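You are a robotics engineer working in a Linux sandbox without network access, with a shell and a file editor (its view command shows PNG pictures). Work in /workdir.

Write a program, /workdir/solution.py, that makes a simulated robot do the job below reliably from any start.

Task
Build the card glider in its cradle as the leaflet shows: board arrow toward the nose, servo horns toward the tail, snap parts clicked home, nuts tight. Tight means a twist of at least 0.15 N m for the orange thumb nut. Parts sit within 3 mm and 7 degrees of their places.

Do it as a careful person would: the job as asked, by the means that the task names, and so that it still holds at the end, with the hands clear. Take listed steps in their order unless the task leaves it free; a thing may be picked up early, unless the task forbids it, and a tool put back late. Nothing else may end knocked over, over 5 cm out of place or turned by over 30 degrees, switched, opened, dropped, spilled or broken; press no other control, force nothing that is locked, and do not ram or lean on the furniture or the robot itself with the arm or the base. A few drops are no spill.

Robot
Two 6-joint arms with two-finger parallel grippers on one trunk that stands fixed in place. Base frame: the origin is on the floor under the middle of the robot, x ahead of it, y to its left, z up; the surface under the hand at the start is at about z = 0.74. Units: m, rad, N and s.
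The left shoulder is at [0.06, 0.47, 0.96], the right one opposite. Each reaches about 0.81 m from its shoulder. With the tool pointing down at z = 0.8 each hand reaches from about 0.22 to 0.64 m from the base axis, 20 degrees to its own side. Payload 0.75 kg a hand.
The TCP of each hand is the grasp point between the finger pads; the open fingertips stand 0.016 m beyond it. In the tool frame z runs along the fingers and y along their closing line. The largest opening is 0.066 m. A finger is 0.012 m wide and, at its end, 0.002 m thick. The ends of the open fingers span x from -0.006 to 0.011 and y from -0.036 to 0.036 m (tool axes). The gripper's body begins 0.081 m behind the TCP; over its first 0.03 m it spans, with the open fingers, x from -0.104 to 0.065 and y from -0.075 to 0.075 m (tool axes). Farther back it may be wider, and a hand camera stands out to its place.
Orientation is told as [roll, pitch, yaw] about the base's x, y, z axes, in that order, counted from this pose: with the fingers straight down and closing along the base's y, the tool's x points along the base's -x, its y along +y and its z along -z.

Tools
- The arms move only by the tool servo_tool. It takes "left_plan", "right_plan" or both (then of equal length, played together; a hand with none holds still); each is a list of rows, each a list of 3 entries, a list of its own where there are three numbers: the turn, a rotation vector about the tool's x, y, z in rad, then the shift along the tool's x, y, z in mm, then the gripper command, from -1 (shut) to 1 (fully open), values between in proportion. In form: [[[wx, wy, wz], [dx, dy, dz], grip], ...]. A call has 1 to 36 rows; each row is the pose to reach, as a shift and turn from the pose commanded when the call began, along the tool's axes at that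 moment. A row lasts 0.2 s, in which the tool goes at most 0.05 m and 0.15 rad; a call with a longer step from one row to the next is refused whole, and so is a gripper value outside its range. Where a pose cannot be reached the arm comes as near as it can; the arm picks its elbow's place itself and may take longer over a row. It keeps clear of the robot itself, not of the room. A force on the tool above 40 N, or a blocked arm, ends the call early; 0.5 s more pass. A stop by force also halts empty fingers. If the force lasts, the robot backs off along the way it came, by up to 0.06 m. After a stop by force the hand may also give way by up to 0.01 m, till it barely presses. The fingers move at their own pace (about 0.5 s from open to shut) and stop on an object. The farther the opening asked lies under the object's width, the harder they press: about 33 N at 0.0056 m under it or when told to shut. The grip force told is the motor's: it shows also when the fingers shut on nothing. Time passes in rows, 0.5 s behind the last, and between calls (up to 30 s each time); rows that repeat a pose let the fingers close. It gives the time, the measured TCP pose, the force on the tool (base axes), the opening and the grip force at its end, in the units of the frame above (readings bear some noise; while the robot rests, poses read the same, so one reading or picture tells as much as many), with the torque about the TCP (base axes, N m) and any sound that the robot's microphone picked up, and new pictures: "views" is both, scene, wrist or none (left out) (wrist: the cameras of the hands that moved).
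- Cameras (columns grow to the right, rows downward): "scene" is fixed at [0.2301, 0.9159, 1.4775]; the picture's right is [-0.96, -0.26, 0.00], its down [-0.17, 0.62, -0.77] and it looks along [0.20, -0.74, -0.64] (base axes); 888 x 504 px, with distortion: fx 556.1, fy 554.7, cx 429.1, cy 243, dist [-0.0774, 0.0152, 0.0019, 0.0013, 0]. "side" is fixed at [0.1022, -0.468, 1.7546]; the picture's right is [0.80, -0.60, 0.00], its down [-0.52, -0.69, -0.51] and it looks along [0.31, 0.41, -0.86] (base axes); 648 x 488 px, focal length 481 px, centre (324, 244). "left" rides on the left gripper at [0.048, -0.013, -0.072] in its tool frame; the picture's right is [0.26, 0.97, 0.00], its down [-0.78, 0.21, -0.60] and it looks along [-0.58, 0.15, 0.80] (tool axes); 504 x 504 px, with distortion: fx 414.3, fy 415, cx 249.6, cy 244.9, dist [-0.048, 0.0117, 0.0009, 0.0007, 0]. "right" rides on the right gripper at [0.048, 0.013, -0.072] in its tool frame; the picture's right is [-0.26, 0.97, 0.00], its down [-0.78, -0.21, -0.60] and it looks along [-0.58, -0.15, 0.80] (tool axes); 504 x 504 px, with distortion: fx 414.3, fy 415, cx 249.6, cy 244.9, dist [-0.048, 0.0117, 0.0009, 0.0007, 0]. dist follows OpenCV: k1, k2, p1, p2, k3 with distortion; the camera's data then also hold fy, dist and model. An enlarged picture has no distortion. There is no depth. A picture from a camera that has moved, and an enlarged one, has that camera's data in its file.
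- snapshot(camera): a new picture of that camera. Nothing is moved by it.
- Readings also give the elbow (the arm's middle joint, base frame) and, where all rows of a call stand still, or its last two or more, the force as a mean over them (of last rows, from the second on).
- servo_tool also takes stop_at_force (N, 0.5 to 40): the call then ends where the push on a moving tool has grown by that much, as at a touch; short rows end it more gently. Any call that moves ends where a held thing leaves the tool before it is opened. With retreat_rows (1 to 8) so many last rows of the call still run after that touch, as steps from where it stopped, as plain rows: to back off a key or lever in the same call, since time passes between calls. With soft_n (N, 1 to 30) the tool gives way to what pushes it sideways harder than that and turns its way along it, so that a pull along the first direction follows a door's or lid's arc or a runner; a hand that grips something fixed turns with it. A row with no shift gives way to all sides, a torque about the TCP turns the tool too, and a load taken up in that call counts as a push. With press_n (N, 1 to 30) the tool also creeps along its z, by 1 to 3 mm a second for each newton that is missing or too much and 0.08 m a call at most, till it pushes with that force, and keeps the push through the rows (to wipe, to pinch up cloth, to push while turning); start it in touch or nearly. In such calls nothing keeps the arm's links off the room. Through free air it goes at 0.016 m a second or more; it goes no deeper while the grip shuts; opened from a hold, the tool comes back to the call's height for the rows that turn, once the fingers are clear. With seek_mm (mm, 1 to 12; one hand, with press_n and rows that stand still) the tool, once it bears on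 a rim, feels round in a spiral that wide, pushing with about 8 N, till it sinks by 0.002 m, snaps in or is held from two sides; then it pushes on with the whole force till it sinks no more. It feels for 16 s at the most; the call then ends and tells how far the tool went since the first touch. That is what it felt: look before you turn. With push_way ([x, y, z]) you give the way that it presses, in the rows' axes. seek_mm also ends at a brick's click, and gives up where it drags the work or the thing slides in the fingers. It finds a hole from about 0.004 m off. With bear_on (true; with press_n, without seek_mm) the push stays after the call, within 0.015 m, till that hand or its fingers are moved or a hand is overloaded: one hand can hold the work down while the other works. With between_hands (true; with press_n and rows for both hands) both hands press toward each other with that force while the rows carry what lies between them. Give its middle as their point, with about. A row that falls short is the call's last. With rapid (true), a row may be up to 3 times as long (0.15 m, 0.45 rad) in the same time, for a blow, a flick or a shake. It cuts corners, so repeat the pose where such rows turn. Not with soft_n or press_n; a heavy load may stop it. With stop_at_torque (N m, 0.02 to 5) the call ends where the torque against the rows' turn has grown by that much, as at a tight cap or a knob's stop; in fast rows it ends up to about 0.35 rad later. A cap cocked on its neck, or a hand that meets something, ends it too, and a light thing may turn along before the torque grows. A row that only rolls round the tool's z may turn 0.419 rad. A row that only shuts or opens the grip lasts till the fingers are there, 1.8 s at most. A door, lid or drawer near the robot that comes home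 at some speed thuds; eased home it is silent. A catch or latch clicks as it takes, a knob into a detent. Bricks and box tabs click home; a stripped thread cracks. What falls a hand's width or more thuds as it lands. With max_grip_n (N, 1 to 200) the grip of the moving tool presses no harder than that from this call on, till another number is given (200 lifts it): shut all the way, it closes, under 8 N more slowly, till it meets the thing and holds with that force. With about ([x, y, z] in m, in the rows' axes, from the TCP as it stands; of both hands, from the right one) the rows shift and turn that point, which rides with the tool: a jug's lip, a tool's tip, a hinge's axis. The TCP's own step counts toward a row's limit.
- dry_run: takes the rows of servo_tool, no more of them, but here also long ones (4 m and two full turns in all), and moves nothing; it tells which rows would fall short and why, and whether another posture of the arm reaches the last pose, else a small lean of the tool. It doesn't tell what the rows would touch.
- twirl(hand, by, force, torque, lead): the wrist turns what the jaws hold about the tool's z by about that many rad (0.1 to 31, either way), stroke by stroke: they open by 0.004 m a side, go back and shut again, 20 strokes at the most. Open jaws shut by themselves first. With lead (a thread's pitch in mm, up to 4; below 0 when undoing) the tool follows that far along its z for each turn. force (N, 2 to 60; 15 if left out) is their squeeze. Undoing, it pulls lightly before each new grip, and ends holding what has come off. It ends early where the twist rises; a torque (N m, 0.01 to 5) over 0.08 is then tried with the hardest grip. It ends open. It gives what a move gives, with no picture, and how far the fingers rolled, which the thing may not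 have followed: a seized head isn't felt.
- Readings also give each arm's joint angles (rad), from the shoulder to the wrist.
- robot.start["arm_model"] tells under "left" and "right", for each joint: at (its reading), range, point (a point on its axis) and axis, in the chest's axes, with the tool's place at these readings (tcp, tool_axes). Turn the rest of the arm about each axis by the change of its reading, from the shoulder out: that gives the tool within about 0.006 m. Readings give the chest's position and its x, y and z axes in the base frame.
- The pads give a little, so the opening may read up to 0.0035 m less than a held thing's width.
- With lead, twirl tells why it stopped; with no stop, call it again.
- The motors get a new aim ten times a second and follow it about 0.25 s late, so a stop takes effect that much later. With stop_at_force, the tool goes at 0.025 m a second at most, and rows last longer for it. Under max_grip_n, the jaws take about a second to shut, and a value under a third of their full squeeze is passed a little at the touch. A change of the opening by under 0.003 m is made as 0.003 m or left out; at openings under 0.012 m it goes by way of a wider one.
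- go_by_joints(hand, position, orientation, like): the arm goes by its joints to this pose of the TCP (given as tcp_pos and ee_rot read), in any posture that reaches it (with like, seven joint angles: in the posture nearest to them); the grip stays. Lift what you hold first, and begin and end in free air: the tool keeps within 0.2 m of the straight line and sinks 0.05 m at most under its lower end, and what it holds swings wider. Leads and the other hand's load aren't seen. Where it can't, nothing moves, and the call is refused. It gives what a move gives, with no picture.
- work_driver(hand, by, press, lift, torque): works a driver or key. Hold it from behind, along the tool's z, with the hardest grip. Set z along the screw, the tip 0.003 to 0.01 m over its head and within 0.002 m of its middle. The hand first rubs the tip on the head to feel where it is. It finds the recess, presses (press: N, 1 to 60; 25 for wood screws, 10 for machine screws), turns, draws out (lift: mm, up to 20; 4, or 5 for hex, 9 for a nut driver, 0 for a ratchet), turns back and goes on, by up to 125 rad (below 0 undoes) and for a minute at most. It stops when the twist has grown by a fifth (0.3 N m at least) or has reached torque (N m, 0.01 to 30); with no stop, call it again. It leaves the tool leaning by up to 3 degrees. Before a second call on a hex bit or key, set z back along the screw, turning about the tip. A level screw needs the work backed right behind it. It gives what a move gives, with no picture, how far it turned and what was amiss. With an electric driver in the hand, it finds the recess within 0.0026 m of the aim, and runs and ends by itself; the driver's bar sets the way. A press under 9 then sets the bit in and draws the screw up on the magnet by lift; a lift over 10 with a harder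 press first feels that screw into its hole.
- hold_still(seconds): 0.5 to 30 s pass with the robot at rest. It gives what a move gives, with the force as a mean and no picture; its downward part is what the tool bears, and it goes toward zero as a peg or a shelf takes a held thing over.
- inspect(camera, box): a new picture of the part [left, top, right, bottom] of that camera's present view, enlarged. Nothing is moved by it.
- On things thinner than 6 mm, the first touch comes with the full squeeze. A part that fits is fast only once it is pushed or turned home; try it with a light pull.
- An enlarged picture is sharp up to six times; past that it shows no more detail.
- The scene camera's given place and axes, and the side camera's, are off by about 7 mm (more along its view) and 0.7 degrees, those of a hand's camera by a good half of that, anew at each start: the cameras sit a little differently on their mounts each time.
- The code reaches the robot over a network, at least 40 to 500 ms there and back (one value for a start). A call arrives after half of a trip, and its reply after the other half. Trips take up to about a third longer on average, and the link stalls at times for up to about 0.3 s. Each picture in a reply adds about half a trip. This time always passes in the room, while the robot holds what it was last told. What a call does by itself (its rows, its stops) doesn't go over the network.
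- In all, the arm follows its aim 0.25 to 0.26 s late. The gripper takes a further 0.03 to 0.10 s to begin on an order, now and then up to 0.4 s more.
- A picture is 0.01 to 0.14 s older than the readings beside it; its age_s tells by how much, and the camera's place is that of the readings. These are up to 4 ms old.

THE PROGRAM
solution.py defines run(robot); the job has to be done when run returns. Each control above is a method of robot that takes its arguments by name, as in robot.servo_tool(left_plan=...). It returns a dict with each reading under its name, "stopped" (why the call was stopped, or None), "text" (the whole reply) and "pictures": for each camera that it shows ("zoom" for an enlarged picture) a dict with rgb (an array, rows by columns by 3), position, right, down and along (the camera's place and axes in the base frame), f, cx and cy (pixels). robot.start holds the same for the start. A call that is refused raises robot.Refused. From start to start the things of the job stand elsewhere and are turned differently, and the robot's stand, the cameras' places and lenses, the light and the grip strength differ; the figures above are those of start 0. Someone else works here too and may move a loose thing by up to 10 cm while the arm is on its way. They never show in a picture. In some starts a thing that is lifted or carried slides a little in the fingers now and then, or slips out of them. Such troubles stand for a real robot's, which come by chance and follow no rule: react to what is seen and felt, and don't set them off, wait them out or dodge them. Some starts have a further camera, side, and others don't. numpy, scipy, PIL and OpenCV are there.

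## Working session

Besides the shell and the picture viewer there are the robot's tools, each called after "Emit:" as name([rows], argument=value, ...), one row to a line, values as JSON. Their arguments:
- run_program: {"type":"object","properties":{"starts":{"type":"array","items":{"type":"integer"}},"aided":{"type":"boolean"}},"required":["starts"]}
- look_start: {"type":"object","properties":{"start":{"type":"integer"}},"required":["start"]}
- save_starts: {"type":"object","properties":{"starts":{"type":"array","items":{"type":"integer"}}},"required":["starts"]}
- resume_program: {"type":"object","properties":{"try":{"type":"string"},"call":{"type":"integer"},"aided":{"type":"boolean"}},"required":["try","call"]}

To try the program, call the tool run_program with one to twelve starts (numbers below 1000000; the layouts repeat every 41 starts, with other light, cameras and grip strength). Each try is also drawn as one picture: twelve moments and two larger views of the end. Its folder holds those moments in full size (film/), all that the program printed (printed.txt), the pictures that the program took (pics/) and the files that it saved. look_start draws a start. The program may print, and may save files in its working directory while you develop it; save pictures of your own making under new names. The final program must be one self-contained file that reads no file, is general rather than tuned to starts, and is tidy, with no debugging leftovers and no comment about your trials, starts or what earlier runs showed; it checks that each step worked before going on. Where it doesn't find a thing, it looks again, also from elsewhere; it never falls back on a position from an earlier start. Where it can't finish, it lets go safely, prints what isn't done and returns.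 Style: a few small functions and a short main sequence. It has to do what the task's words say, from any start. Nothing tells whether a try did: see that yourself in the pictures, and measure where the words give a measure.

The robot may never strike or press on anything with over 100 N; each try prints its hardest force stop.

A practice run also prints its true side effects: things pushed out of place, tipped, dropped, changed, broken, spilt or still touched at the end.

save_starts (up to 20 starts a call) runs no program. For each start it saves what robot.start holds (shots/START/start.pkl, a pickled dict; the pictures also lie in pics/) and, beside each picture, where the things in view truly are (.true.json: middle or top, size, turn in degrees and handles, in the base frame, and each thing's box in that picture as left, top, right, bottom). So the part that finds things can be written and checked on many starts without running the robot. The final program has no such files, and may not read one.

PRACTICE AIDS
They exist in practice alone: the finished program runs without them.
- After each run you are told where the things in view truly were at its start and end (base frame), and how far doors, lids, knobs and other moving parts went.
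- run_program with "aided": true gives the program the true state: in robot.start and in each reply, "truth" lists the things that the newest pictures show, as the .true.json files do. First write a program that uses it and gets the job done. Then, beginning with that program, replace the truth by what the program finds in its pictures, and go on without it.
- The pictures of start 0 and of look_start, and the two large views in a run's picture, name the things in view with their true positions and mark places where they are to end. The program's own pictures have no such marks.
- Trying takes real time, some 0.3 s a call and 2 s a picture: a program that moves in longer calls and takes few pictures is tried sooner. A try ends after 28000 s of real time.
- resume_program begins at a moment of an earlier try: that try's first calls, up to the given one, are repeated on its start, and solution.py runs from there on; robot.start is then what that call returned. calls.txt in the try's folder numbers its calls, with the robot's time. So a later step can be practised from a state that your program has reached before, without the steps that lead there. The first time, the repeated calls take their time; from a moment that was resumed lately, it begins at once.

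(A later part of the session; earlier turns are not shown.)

View /workdir/tmp/a.png

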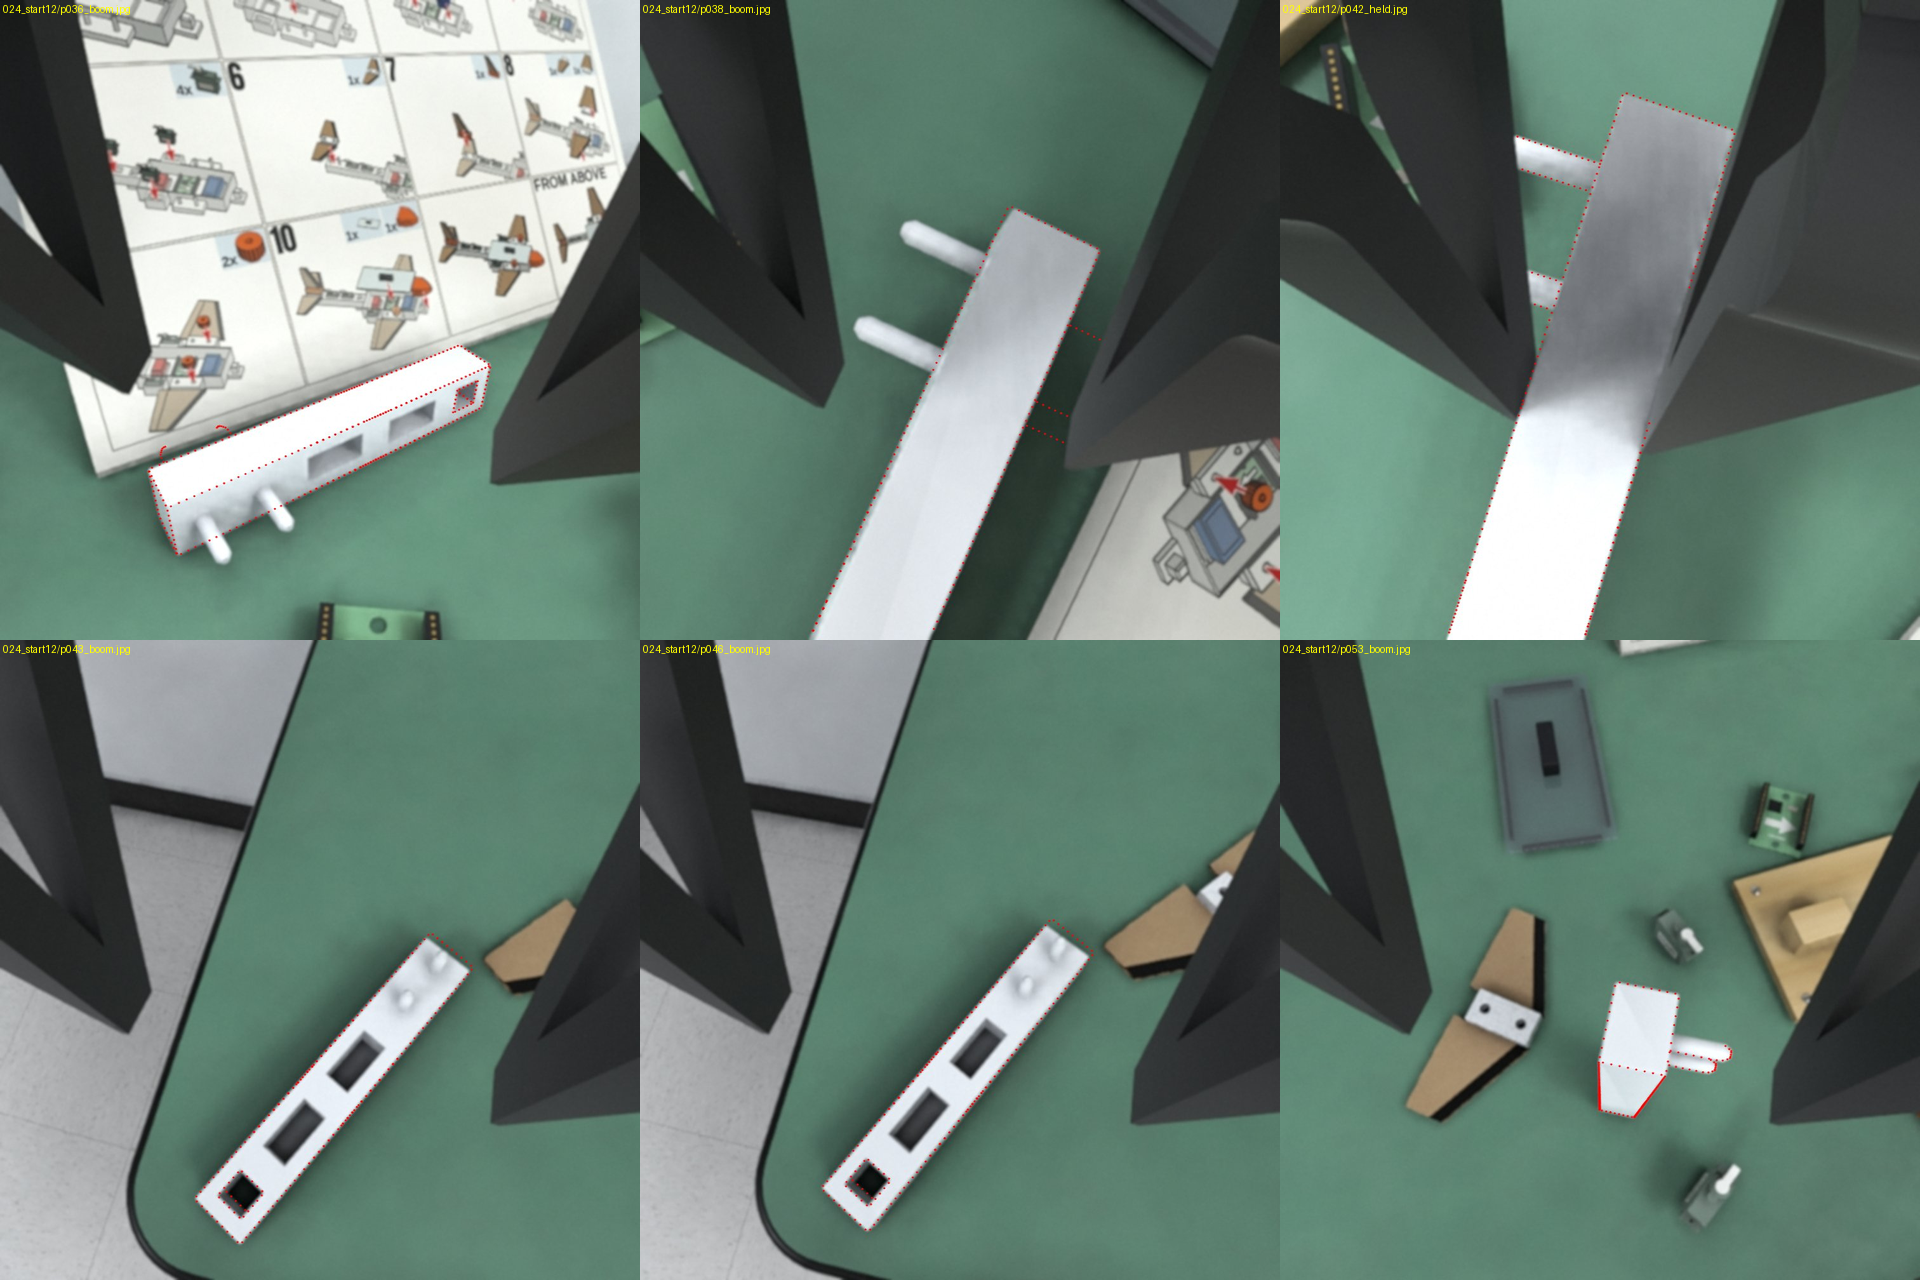

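```bash
cd /workdir && f() { awk -v a=$2 -v b=$3 '$1>=a && $1<=b' runs/024_start$1/log.txt | grep -v "swing\|blob" | cut -c1-180; echo; }; f 5 142 170; f 5 401 410; f 21 134 187; f 21 268 286; grep -h ">>" runs/024_start*/log.txt | cut -c18-150 | sed 's/[0-9.]\+/#/g' | sort | uniq -c | sort -rn | head -20
```

```text
 142 p044   385s cradle left 0.72 169 [0.78 1.68 1.01 | 0.16 -0.10 -0.03] prior 2.12
 142 p044   385s closely servo 0.71 level [0.43 0.7  0.7  0.71] lean [0.43 0.71 0.71 0.71] [-4.11 -2.28 -0.65 | 0.32 -0.44 0.03] up [0.01 0.   1.  ] truth [ 4.59 -0.38 -0.36 -0.38 
 142 p044   385s again fin 0.70 [2.31 0.04 -1.80 | -0.32 0.36 0.26]
 142 p044   385s again boom 0.59 [1.47 -0.27 -0.34 | 0.23 0.33 0.31]
 142 p044   385s again servo 0.50 [-7.06 -8.96 -0.84 | 1.46 -0.46 3.80]
 142 p044   385s ROOM servo | left w13 o31 c1.9 lean 14 at [427. 288.] | left w13 o27 c0.2 lean 15 at [530. 480.]
 144 p045   403s again servo 0.74 [0.10 -0.86 -1.49 | -0.15 -0.36 -0.01]
 146 p046   406s again servo 0.69 [-0.52 -0.10 0.79 | -0.29 0.89 -0.09]
 147 p046   408s    close 14 [0.58 -0.44 -0.92 | -0.11 -0.07 0.01] [-1.5, 0.1, 3.1]
 148 p046   409s    close 0 [0.51 0.53 -0.57 | -0.11 -0.13 -0.14] [2.4, -2.8, 4.7]
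 149 p046   410s shut 12.30 13 [0.53 0.21 0.72 | -0.19 -0.05 0.10]
 151 p047   414s held servo 0.50 271 [0.61 0.08 0.85 | -0.62 0.27 1.10]
 153 p047   421s    down [-1.07 -0.90 8.52 | 0.05 0.22 -0.20] [1.0, 0.3, 3.4]
 154 p047   423s    down [0.44 -0.14 5.16 | 0.30 -0.25 -0.09] [4.9, 0.5, 3.1]
 155 p047   424s    down [-0.02 -0.13 2.36 | 0.31 -0.08 -0.09] [-1.0, 0.5, 3.8]
 156 p047   426s    down [0.08 -0.13 0.25 | 0.31 -0.08 -0.09] [-1.8, 0.5, 5.4]
 157 p047   427s    down [0.29 -0.13 0.15 | 0.31 -0.14 -0.09] [-3.8, 0.4, 10.0]
 162 p048   434s cradle left 0.71 221 [0.61 0.59 0.94 | 0.09 -0.19 -0.01] prior 1.89
 162 p048   434s closely servo 0.00 level [0. 0. 0. 0.] lean [] [509.14 -175.93 -747.81 | -2.77 -1.40 126.66] up [0. 0. 1.] truth [-257.  -297.  -739.5   47.     0. ]
 162 p048   434s TROUBLE the servo is not where it was
 162 p048   434s CHECKPOINT trouble real 1062 cpu 191
 164 p049   439s   stray servo [192.1  204.81] 12.56 8.11 0.00
 164 p049   439s   stray servo [371.06 344.99] 212.56 0 0.25
 164 p049   439s   stray servo [495.04 352.81] 74.65 263.38 0.00
 164 p049   439s   stray servo [394.5  400.88] 220.75 4.69 0.28
 164 p049   439s   stray servo [ 69.56 489.17] 21.10 0 0.47
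 166 p050   462s   stray servo [497.95 121.23] 139.05 26.88 0.48
 166 p050   462s   stray servo [258.78 177.  ] 13.35 8.00 0.25
 166 p050   462s   stray servo [201.56 269.08] 15.55 7.87 0.00
 166 p050   462s   stray servo [224.52 397.48] 219.15 0 0.23
 166 p050   462s   stray servo [185.74 431.54] 130.48 4.66 0.34
 166 p050   462s   stray servo [194.99 480.99] 159.65 5.52 0.33
 166 p050   462s   stray servo [223.33 482.37] 30.13 1.11 0.28
 166 p050   462s   stray servo [  1.63 498.67] 40.67 0 0.38
 168 p051   497s   stray servo [ 8.5  98.69] 159.37 27.28 0.48
 168 p051   497s   stray servo [499.78 146.56] 13.98 1.17 0.18
 168 p051   497s   stray servo [409.68 181.42] 213.52 0 0.35
 168 p051   497s   stray servo [279.72 184.06] 41.37 0 0.00
 170 p052   518s closely boom 0.83 level [0.73 0.83 0.83 0.83] lean [0.73 0.83 0.83 0.83] [-12.15 0.33 0.00 | 0.21 -0.19 0.28] up [0. 0. 1.] truth [ 5.18 -1.18  0.17  0.46  0.24]
 170 p052   518s again tailplane 0.00 [-391.89 420.37 -740.33 | 0.36 0.10 -103.85]
 170 p052   518s again hatch 0.60 [2.71 0.08 0.13 | 0.70 1.39 0.29]
 170 p052   518s again servo 0.49 [0.12 1.19 -0.17 | 0.29 -0.07 0.88]
 170 p052   518s PLAN boom | left w28 o42 c0.0 lean 0 at [446. 413.] | left w28 o42 c0.3 lean 0 at [415. 180.]

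 401 p079   935s closely boom 0.86 level [0.75 0.86 0.86 0.86] lean [0.75 0.86 0.86 0.86] [0.45 0.51 0.09 | 0.44 0.14 -0.30] up [-0.    0.01  1.  ] truth [ 5.07 -1.08  0.09  0.7   
 401 p079   935s again hatch 0.56 [-1.56 0.71 -0.62 | -0.17 -0.24 0.01]
 401 p079   935s PLAN boom | left w28 o42 c0.2 lean 15 at [606. 276.] | left w28 o42 c2.8 lean 15 at [414. 180.]
 403 p080   946s again boom 0.83 [-0.11 -1.27 -0.19 | -0.59 -0.10 0.07]
 405 p081   949s again boom 0.82 [-0.18 -0.31 -0.43 | 0.04 -0.06 0.15]
 406 p081   952s    close 14 [0.42 0.24 0.59 | 0.06 -0.24 -0.05] [-10.7, 6.4, 3.7]
 407 p081   953s    close 0 [-0.91 -0.21 0.77 | 0.07 0.13 -0.05] [-12.4, 6.9, 3.9]
 408 p081   954s shut 26.90 28 [0.64 0.24 -0.97 | -0.11 0.08 0.08]
 409 p081   957s    >> servo_tool stopped in row 5 (left hand): the held thing left the tool; the commanded pose is now the measured one 
 410 p081   958s TROUBLE the boom slipped in the fingers
 410 p081   958s CHECKPOINT trouble real 1912 cpu 349
 410 p081   958s Traceback (most recent call last):

 134 p037   337s closely left wing 0.77 level [0.47 0.77 0.77 0.77] lean [0.5  0.77 0.77 0.77] [-0.07 0.37 2.97 | -0.17 -0.04 0.12] up [-0. -0.  1.] truth [ 1.25  4.51 -0.15  0.11 
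 134 p037   337s again nut 0.61 [-0.17 -2.28 1.49 | 0.61 0.10 1.10]
 134 p037   337s PLAN left wing | right w28 o36 c8.3 lean 26 at [515.  29.] | right w28 o42 c0.5 lean 23 at [ 364. -105.] | left w60 o66 c2.5 lean 23 at [ 364. -105.] | left w60 o6
 136 p038   351s again left wing 0.74 [-0.45 -0.70 -0.69 | 0.83 -0.03 -0.19]
 138 p039   354s again left wing 0.69 [0.23 0.21 -0.17 | 0.32 -0.17 0.10]
 139 p039   356s    close 14 [-0.79 -0.22 0.84 | 0.23 -0.26 0.12] [-13.3, -18.0, 3.5]
 140 p039   358s    close 0 [-0.70 0.90 2.74 | 0.33 -0.03 0.06] [-15.9, -18.8, 4.8]
 141 p039   359s    close 0 [-0.24 1.07 2.65 | 0.36 -0.15 0.11] [-10.6, -13.0, 4.9]
 142 p039   360s    close 0 [0.03 1.66 2.19 | 0.27 -0.21 0.08] [-4.9, -6.1, 4.9]
 143 p039   362s    close 0 [0.52 1.95 2.13 | 0.39 -0.31 0.11] [-9.5, -11.0, 8.8]
 144 p039   363s    close 0 [0.89 1.57 2.20 | 0.19 -0.63 0.08] [-3.0, -2.5, 7.9]
 145 p039   365s    close 0 [1.18 1.83 2.10 | -0.05 -0.47 -0.04] [-14.7, -17.2, 8.7]
 147 p039   368s shut 0.00 28 [2.28 -2.01 -0.74 | -0.08 0.55 -0.22]
 149 p039   371s TROUBLE the fingers missed the left wing
 149 p039   371s CHECKPOINT trouble real 815 cpu 112
 152 p040   378s closely left wing 0.78 level [0.43 0.77 0.78 0.78] lean [0.52 0.78 0.78 0.78] [-0.40 -14.94 0.34 | -0.90 0.24 -0.16] up [-0.  0.  1.] truth [ 1.14  4.63 -0.45 -0.1
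 152 p040   378s again nut 0.62 [-0.02 -0.03 -0.46 | -0.27 0.26 1.16]
 152 p040   378s PLAN left wing | left w28 o41 c14.5 lean 13 at [512.  44.] | left w28 o42 c0.0 lean 0 at [538. 266.] | left w60 o66 c0.4 lean 0 at [538. 266.] | left w60 o66 c0.2 
 156 p041   400s again left wing 0.89 [-0.66 -0.83 -1.86 | 0.16 -0.39 0.14]
 158 p042   403s again left wing 0.86 [0.38 -0.12 0.47 | -0.12 -0.04 -0.17]
 159 p042   405s    close 14 [-1.39 1.11 1.87 | 0.04 0.14 -0.12] [-17.4, 14.3, 5.0]
 160 p042   407s    close 14 [0.91 -0.46 1.89 | -0.12 -0.05 -0.04] [-19.9, 16.4, 2.4]
 161 p042   408s    close 14 [0.53 -1.26 2.10 | -0.12 -0.05 -0.03] [-12.4, 10.3, 1.9]
 162 p042   410s    close 14 [0.53 -1.36 2.00 | -0.12 -0.06 -0.03] [-6.3, 5.7, 2.2]
 163 p042   411s    close 14 [-0.40 0.50 1.10 | 0.38 0.14 0.02] [-16.1, 14.1, 3.5]
 164 p042   413s    close 0 [-0.47 -0.99 2.15 | 0.16 -0.10 -0.13] [-15.6, 14.0, 3.9]
 165 p042   414s    close 0 [-0.47 -0.99 1.46 | 0.15 -0.11 -0.02] [-17.6, 14.8, 5.4]
 166 p042   416s    close 0 [-0.35 -1.19 1.47 | 0.16 -0.16 -0.02] [-13.2, 10.8, 6.4]
 167 p042   417s    close 0 [0.71 -1.76 1.29 | -0.00 -0.40 -0.08] [10.2, -7.9, 6.1]
 168 p042   419s    close 0 [0.79 -1.89 1.28 | -0.12 -0.40 -0.08] [11.4, -9.7, 9.1]
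 169 p042   420s    close 0 [0.55 -1.48 1.37 | -0.12 -0.29 -0.08] [-18.2, 13.7, 5.6]
 171 p042   423s shut 27.70 28 [0.45 1.82 -0.95 | -0.13 0.26 0.14]
 173 p043   426s held left wing 0.33 266 [-0.34 1.09 1.17 | -0.54 -0.64 -0.57]
 173 p043   426s held left wing 0.75 305 [-0.15 0.28 0.36 | -11.97 0.34 -0.99]
 176 p043   437s    down [-0.21 1.40 7.66 | 0.06 0.29 0.25] [-13.2, 6.4, 4.7]
 177 p043   438s    down [3.33 -1.32 6.27 | -0.40 -0.62 -0.13] [0.3, -0.1, 3.1]
 178 p043   440s    down [2.26 -0.78 4.08 | -0.30 -0.41 -0.14] [1.4, -0.4, 4.1]
 179 p043   441s    down [1.49 -0.43 2.20 | -0.18 -0.15 -0.13] [-0.6, 0.4, 3.6]
 180 p043   443s    down [0.19 0.01 -1.69 | -0.06 0.10 -0.02] [-4.6, 3.5, 3.1]
 181 p043   444s    down [0.06 0.03 -2.08 | -0.00 0.21 -0.02] [-7.6, 4.4, 4.1]
 182 p043   446s    down [0.18 0.00 -2.19 | -0.06 0.10 -0.03] [-9.0, 4.4, 10.3]
 185 p043   450s CHECKPOINT set down real 945 cpu 128
 187 p044   453s closely left wing 0.86 level [0.38 0.86 0.86 0.86] lean [0.4  0.86 0.86 0.86] [-1.60 -0.43 -3.19 | 0.29 0.14 0.24] up [-0.    0.01  1.  ] truth [-1.88  6.29 -2.89 
 187 p044   453s again receiver 0.00 [-404.90 410.23 -737.79 | -0.28 0.28 -68.22]
 187 p044   453s PLAN left wing | left w60 o66 c0.4 lean 0 at [536. 267.] | left w60 o66 c0.2 lean 0 at [469.  98.]

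 268 p060   628s closely right wing 0.87 level [0.42 0.87 0.87 0.87] lean [0.43 0.87 0.87 0.87] [2.90 -0.76 0.02 | 0.66 0.01 -0.13] up [-0.01  0.01  1.  ] truth [0.14 6.17 0.19 0.5
 268 p060   628s PLAN right wing | left w60 o66 c0.8 lean 23 at [256. -72.] | left w60 o66 c0.8 lean 23 at [353.  98.]
 271 p061   642s again right wing 0.70 [-1.68 1.23 -1.20 | -0.85 -0.05 0.11]
 273 p062   645s again right wing 0.71 [-0.32 0.38 -0.05 | 0.06 0.08 0.12]
 274 p062   647s    close 14 [-0.92 1.59 0.08 | 0.06 -0.14 -0.14] [-5.3, 14.0, 5.1]
 275 p062   648s    close 14 [-0.10 -0.41 0.38 | -0.18 -0.18 -0.09] [-6.7, 13.8, 4.2]
 276 p062   650s    close 0 [-1.43 1.33 -0.12 | 0.05 -0.13 -0.17] [-4.8, 11.7, 4.8]
 277 p062   651s    close 0 [-0.59 -0.34 0.08 | -0.09 -0.21 -0.12] [-5.9, 12.9, 5.2]
 278 p062   652s shut 58.90 60 [-0.50 -0.51 0.11 | -0.16 -0.02 0.19]
 279 p062   656s    >> servo_tool stopped in row 5 (left hand): the held thing left the tool; the commanded pose is now the measured one 
 280 p062   656s TROUBLE the right wing slipped in the fingers
 280 p062   656s CHECKPOINT trouble real 1292 cpu 174
 286 p064   672s closely right wing 0.87 level [0.39 0.87 0.87 0.87] lean [0.41 0.87 0.87 0.87] [3.07 -1.36 -0.18 | 0.54 0.00 -0.08] up [-0.01  0.01  1.  ] truth [0.43 5.94 0.18 0.
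 286 p064   672s PLAN right wing | left w60 o66 c0.8 lean 23 at [256. -74.] | left w60 o66 c1.6 lean 23 at [353.  98.]

      8    >> servo_tool None heard: snap
      2    >> servo_tool stopped in row # (left hand): the held thing left the tool; the commanded pose is now the measured one 
      1    >> servo_tool stopped in row # (right hand): the force on the tool passed its limit at # N (the readings are from after the stop)
      1    >> servo_tool stopped in row # (left hand): the force on the tool passed its limit at # N (the readings are from after the stop);
```

```bash
cd /workdir && f() { awk -v a=$2 -v b=$3 '$1>=a && $1<=b' runs/024_start$1/log.txt | grep -v "swing\|blob" | cut -c1-230; echo; }; grep -n "passed its limit" runs/024_start20/log.txt | cut -c1-300; f 20 84 132
```

```text
133:  82 p028   226s    >> servo_tool stopped in row 1 (right hand): the force on the tool passed its limit at 40 N (the readings are from after the stop); the commanded pose is now the measured one 
549: 416 p061   916s    >> servo_tool stopped in row 4 (left hand): the force on the tool passed its limit at 40 N (the readings are from after the stop); the commanded pose is now the measured one 
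  85 p029   231s held servo 0.14 237 [-0.74 1.11 0.04 | -0.39 0.29 0.36]
  85 p029   231s held servo 0.37 301 [-3.05 2.96 3.35 | -0.43 -0.07 1.01]
  88 p030   240s cradle right 0.42 746 [-1.20 -1.81 0.17 | 0.46 -0.01 0.07] prior 2.08
  88 p030   240s   cradle not taken
  88 p030   240s base 0.46 652 [-1.33 -2.17 0.66 | 0.49 -0.00 0.13] shifted 0.66 [-1.17 -4.90 0.92 | 0.65 0.23 0.04]
  88 p030   240s held servo 0.32 298 [0.14 0.02 0.04 | 0.10 -0.06 -0.08]
  88 p030   240s OFF [1.72 8.15 43.59 | -0.26 -0.07 -0.45]
  90 p031   246s cradle right 0.41 729 [-0.97 -1.70 0.40 | 0.35 0.14 0.01] prior 2.07
  90 p031   246s   cradle not taken
  90 p031   246s base 0.45 669 [-0.95 -1.94 0.77 | 0.32 0.11 0.04] shifted 0.64 [-0.91 -4.58 1.13 | 0.72 0.31 0.03]
  90 p031   246s held servo 0.28 300 [0.02 -0.04 -0.03 | -0.40 0.11 0.90]
  90 p031   246s held servo 0.41 250 [-1.49 0.65 1.95 | -2.27 4.64 -1.09]
  90 p031   246s OFF [1.31 -1.46 25.56 | -2.39 -4.89 0.63]
  90 p031   246s CHECKPOINT lined up real 623 cpu 98
  90 p031   246s    lower [-1.77 -1.45 25.53 | -4.91 2.37 0.58] lead -14 [4.3, 3.0, 2.2]
  91 p031   250s    lower [-3.44 -0.02 23.96 | -4.52 2.70 0.70] lead -12 [-9.3, -7.7, 3.1]
  92 p031   251s    lower [-2.24 1.68 25.13 | -3.99 2.34 0.68] lead -12 [2.7, 1.6, 2.3]
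  93 p031   253s    lower [-1.24 0.11 24.61 | -3.59 2.64 0.88] lead -16 [-14.5, -9.1, 2.4]
  94 p031   254s    lower [0.02 0.86 23.63 | -3.18 2.33 0.76] lead -13 [5.8, 3.9, 2.3]
  95 p031   256s    lower [0.51 0.60 23.37 | -3.06 2.24 0.79] lead -9 [3.8, 2.2, 3.6]
  96 p031   257s    lower [0.28 0.31 21.18 | -2.91 2.57 0.63] lead -9 [-15.1, -11.5, 3.7]
  97 p031   258s    lower [0.23 0.48 21.26 | -2.80 2.71 0.63] lead -8 [3.7, 2.8, 3.6]
  98 p031   260s    lower [0.28 0.53 21.20 | -2.68 2.72 0.57] lead -5 [2.1, 1.7, 4.0]
  99 p031   261s    lower [1.04 0.62 20.91 | -2.28 2.81 0.58] lead -6 [-14.9, -9.4, 5.6]
 100 p031   263s    lower [1.14 0.53 20.85 | -2.28 2.89 0.72] lead -8 [-14.6, -9.2, 5.0]
 101 p031   264s    lower [0.82 0.39 20.93 | -2.39 2.86 1.01] lead -10 [-13.3, -9.0, 3.9]
 102 p031   266s    lower [0.92 0.39 20.83 | -2.39 2.86 1.01] lead -10 [-12.0, -8.2, 3.6]
 103 p031   267s    lower [-0.03 -0.22 20.74 | -2.51 3.16 1.17] lead -11 [-11.7, -8.8, 4.2]
 104 p031   269s    lower [0.08 -0.41 18.95 | -2.52 3.31 1.04] lead -12 [-15.1, -10.8, 5.2]
 105 p031   270s    lower [0.28 -0.51 18.75 | -2.52 3.30 1.04] lead -10 [-9.8, -8.2, 5.4]
 106 p031   272s    lower [0.58 -0.61 18.56 | -2.52 3.30 1.05] lead -9 [-3.4, -3.0, 6.0]
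 107 p031   273s    lower [2.37 -0.42 17.41 | -2.22 2.90 0.91] lead -8 [1.7, 0.9, 7.9]
 108 p031   275s    lower [1.24 -0.60 14.32 | -2.30 3.47 0.54] lead -12 [-7.8, -5.1, 3.1]
 109 p031   276s    lower [0.63 -0.63 13.20 | -2.42 3.65 0.58] lead -9 [2.5, 0.3, 4.4]
 110 p031   278s    lower [-0.09 -0.37 9.76 | -2.31 3.46 1.12] lead -9 [1.7, 0.7, 4.7]
 111 p031   279s    lower [-1.31 -0.60 4.89 | -2.44 3.59 1.08] lead -8 [-7.1, -6.1, 6.1]
 112 p031   281s    lower [-0.57 -0.26 4.63 | -1.92 3.59 1.12] lead -4 [-1.4, -2.3, 8.9]
 113 p031   282s    lower [-0.41 -0.25 4.44 | -1.93 3.79 0.88] lead -7 [-3.9, -4.3, 7.8]
 113 p031   282s    wiggle
 114 p031   290s    lower [-0.01 -0.06 4.21 | -1.93 3.82 0.53] lead -6 [-17.7, -13.9, 9.7]
 115 p031   291s    lower [-0.00 -0.12 4.14 | -2.04 3.73 0.57] lead -8 [-2.5, -4.7, 8.4]
 116 p031   293s    lower [0.04 -0.13 4.13 | -2.04 3.63 0.61] lead -8 [-2.8, -4.8, 8.1]
 116 p031   293s    wiggle
 117 p031   300s    lower [0.45 0.03 4.07 | -2.26 3.26 0.71] lead -8 [2.1, -1.2, 8.6]
 118 p031   302s    lower [0.46 -0.01 4.04 | -2.15 3.31 0.74] lead -10 [3.0, -0.6, 6.2]
 119 p031   303s    lower [0.35 0.02 4.11 | -2.15 3.46 1.03] lead -8 [-17.9, -15.4, 7.9]
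 120 p031   305s    lower [0.45 0.02 4.01 | -2.15 3.46 1.03] lead -9 [-11.1, -9.5, 8.1]
 120 p031   305s    wiggle
 121 p031   312s    lower [1.44 0.24 3.37 | -1.81 3.43 0.29] lead -5 [-3.5, -4.6, 6.5]
 122 p031   314s    lower [1.53 0.22 3.35 | -1.80 3.19 0.50] lead 1 [-5.9, -6.8, 8.8]
 123 p031   315s    lower [1.36 0.17 3.51 | -1.91 3.08 0.77] lead -2 [-12.5, -11.0, 7.9]
 124 p031   317s    lower [1.39 0.21 3.44 | -2.03 2.99 0.75] lead -2 [-12.0, -9.7, 9.1]
 124 p031   317s    wiggle
 125 p031   324s    lower [1.30 0.38 3.53 | -1.91 3.06 0.95] lead -4 [-12.9, -11.6, 7.9]
 125 p031   324s HEIGHT servo 3.53
 129 p032   330s cradle right 0.41 1373 [-2.00 -1.68 0.43 | 0.55 0.09 0.00] prior 2.08
 129 p032   330s   cradle not taken
 129 p032   330s base 0.43 1227 [-2.04 -2.03 1.03 | 0.53 0.13 0.08] shifted 0.63 [-1.99 -4.62 1.39 | 0.70 0.26 0.10]
 129 p032   330s FINAL servo 0.43 0.44 [0.18 1.07 -0.42 | 2.27 -0.11 -0.25] [0.27 1.16 -1.28 | 2.87 -0.78 -0.60]
 129 p032   330s CHECKPOINT servo real 770 cpu 101
 132 p033   342s cradle left 0.79 264 [-0.99 -1.24 -1.66 | -0.05 -0.26 -0.09] prior 1.93
 132 p033   342s closely servo 0.74 level [0.5  0.74 0.74 0.74] lean [0.5  0.74 0.74 0.74] [5.82 -2.40 -1.10 | -0.13 0.14 0.73] up [-0. -0.  1.] truth [-1.56  6.29 -0.71  0.03  0.13]
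 132 p033   342s again boom 0.00 [254.44 -489.05 -736.85 | -0.23 0.52 86.92]
 132 p033   342s again board 0.77 [6.47 1.56 -0.45 | -0.44 -0.82 1.08]
 132 p033   342s again servo 0.67 [5.86 4.99 -0.57 | -0.21 0.02 -0.14]
 132 p033   342s PLAN servo | left w13 o29 c2.6 lean 15 at [542. 151.] | left w13 o22 c0.6 lean 8 at [403.  10.]
```

```bash
cd /workdir && f() { awk -v a=$2 -v b=$3 '$1>=a && $1<=b' runs/024_start$1/log.txt | grep -v "blob" | cut -c1-230; echo; }; f 20 63 85; grep -h "cradle right\|fingers right" runs/024_start20/log.txt | head -12 | cut -c1-120; f 20 408 418; d=runs/024_start20/ov; dev/m 3 640 $d/p026_servo.jpg $d/p027_servo.jpg $d/p028_servo.jpg $d/p029_held.jpg $d/p030_cradle.jpg $d/p031_held.jpg
```

```text
  63 p024   178s TROUBLE dev drop
  63 p024   178s CHECKPOINT trouble real 473 cpu 72
  64 p024   180s swing left False 0 room 33.88 wanted 20 out False False
  66 p025   182s   stray servo [463.5  216.12] 17.62 8.30 0.00
  66 p025   182s   stray servo [188.97 256.56] 52.90 0 0.69
  66 p025   182s   stray servo [105.11 499.26] 30.74 0 0.36
  66 p025   182s swing left False 0 room 34.08 wanted 20 out False False
  67 p025   197s swing right False 0 room 35.38 wanted 20 out False False
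  69 p026   201s cradle right 0.69 504 [1.49 1.18 -1.32 | 0.35 0.17 -0.15] prior 2.03
  69 p026   201s closely servo 0.65 level [0.47 0.65 0.65 0.65] lean [0.47 0.65 0.65 0.65] [1.06 -9.00 -1.68 | 0.11 0.32 -0.50] up [-0.   -0.01  1.  ] truth [ 1.39  3.69 -1.52 -0.63  0.38]
  69 p026   201s again nut 0.63 [8.92 6.21 1.60 | -0.05 -0.28 8.09]
  69 p026   201s again right wing 0.00 [-380.16 224.59 -736.55 | 0.53 0.17 -2.30]
  69 p026   201s PLAN servo | right w13 o27 c1.2 lean 38 at [ 297. -124.] | right w13 o22 c4.7 lean 37 at [518.  10.]
  69 p026   201s swing right False 0 room 22.40 wanted 20 out False True
  71 p027   210s again servo 0.62 [-0.53 -0.97 -3.23 | -0.68 -0.13 0.81]
  73 p028   213s again servo 0.66 [-0.14 -0.16 -0.21 | 0.39 0.22 -0.27]
  74 p028   215s    close 14 [-0.50 0.12 1.45 | 0.30 -0.00 -0.05] [0.1, 2.3, 4.6]
  75 p028   217s    close 0 [-1.44 4.24 5.33 | 0.62 -1.21 -0.76] [0.4, 9.4, 10.8]
  76 p028   218s    close 0 [-0.71 3.44 5.21 | 0.43 -1.30 -0.19] [-4.3, -5.6, 14.7]
  77 p028   220s    close 0 [-0.28 3.32 5.21 | 0.38 -1.32 -0.08] [-3.5, -0.4, 19.4]
  78 p028   221s    close 0 [0.08 3.12 5.33 | 0.08 -1.50 0.01] [-5.4, -6.6, 21.7]
  79 p028   223s    close 0 [0.18 3.12 5.33 | 0.08 -1.50 0.01] [-8.1, -9.1, 24.7]
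  80 p028   224s    close 0 [0.13 3.09 5.46 | -0.11 -1.46 -0.16] [-8.6, -12.5, 29.3]
  82 p028   226s    >> servo_tool stopped in row 1 (right hand): the force on the tool passed its limit at 40 N (the readings are from after the stop); the commanded pose is now the measured one 
  83 p028   227s shut 12.20 13 [0.90 -1.08 -6.01 | 0.97 0.58 0.94]
  85 p029   231s held servo 0.14 237 [-0.74 1.11 0.04 | -0.39 0.29 0.36]
  85 p029   231s held servo 0.37 301 [-3.05 2.96 3.35 | -0.43 -0.07 1.01]
  85 p029   231s swing right False 70 room 15.23 wanted 13.23 out False False

  29 p011    89s fingers right 0.60 370 [1.44 -2.34 -0.26 | 0.45 0.39 1.19]
  29 p011    89s cradle right 0.63 1488 [9.28 19.59 -7.08 | 2.78 -2.84 2.91] prior 43.73
  31 p012    95s cradle right 0.70 1646 [2.17 4.60 2.31 | 0.29 0.14 -0.52] prior 2.97
  33 p013   100s cradle right 0.71 1445 [-0.50 -2.42 -1.81 | 0.53 0.43 0.11] prior 2.40
  36 p014   109s cradle right 0.68 1278 [-2.58 0.54 0.15 | 0.53 0.11 -0.05] prior 3.18
  69 p026   201s cradle right 0.69 504 [1.49 1.18 -1.32 | 0.35 0.17 -0.15] prior 2.03
  88 p030   240s cradle right 0.42 746 [-1.20 -1.81 0.17 | 0.46 -0.01 0.07] prior 2.08
  90 p031   246s cradle right 0.41 729 [-0.97 -1.70 0.40 | 0.35 0.14 0.01] prior 2.07
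 129 p032   330s cradle right 0.41 1373 [-2.00 -1.68 0.43 | 0.55 0.09 0.00] prior 2.08
 408 p061   903s    lower [-0.18 -0.47 1.38 | -0.24 -0.18 0.03] lead -10 [-8.9, 8.3, 4.3]
 409 p061   905s    lower [-0.08 -0.60 1.28 | -0.30 -0.18 0.03] lead -8 [-9.7, 8.5, 6.8]
 409 p061   905s HEIGHT boom 1.28
 410 p061   906s    push 5 [459.81  65.74 769.45] [8.8, -8.7, 9.7]
 411 p061   908s    push 10 [459.23  66.28 768.45] [0.9, -1.3, 13.9]
 412 p061   910s    push 15 [459.32  66.28 768.25] [5.2, -4.8, 20.0]
 413 p061   912s    push 20 [459.45  66.23 768.06] [10.9, -10.3, 25.7]
 414 p061   913s    push 24 [459.36  66.38 767.95] [7.9, -8.1, 29.2]
 415 p061   915s    push 27 [459.63  66.51 768.04] [10.0, -9.7, 31.9]
 416 p061   916s    >> servo_tool stopped in row 4 (left hand): the force on the tool passed its limit at 40 N (the readings are from after the stop); the commanded pose is now the measured one 
```

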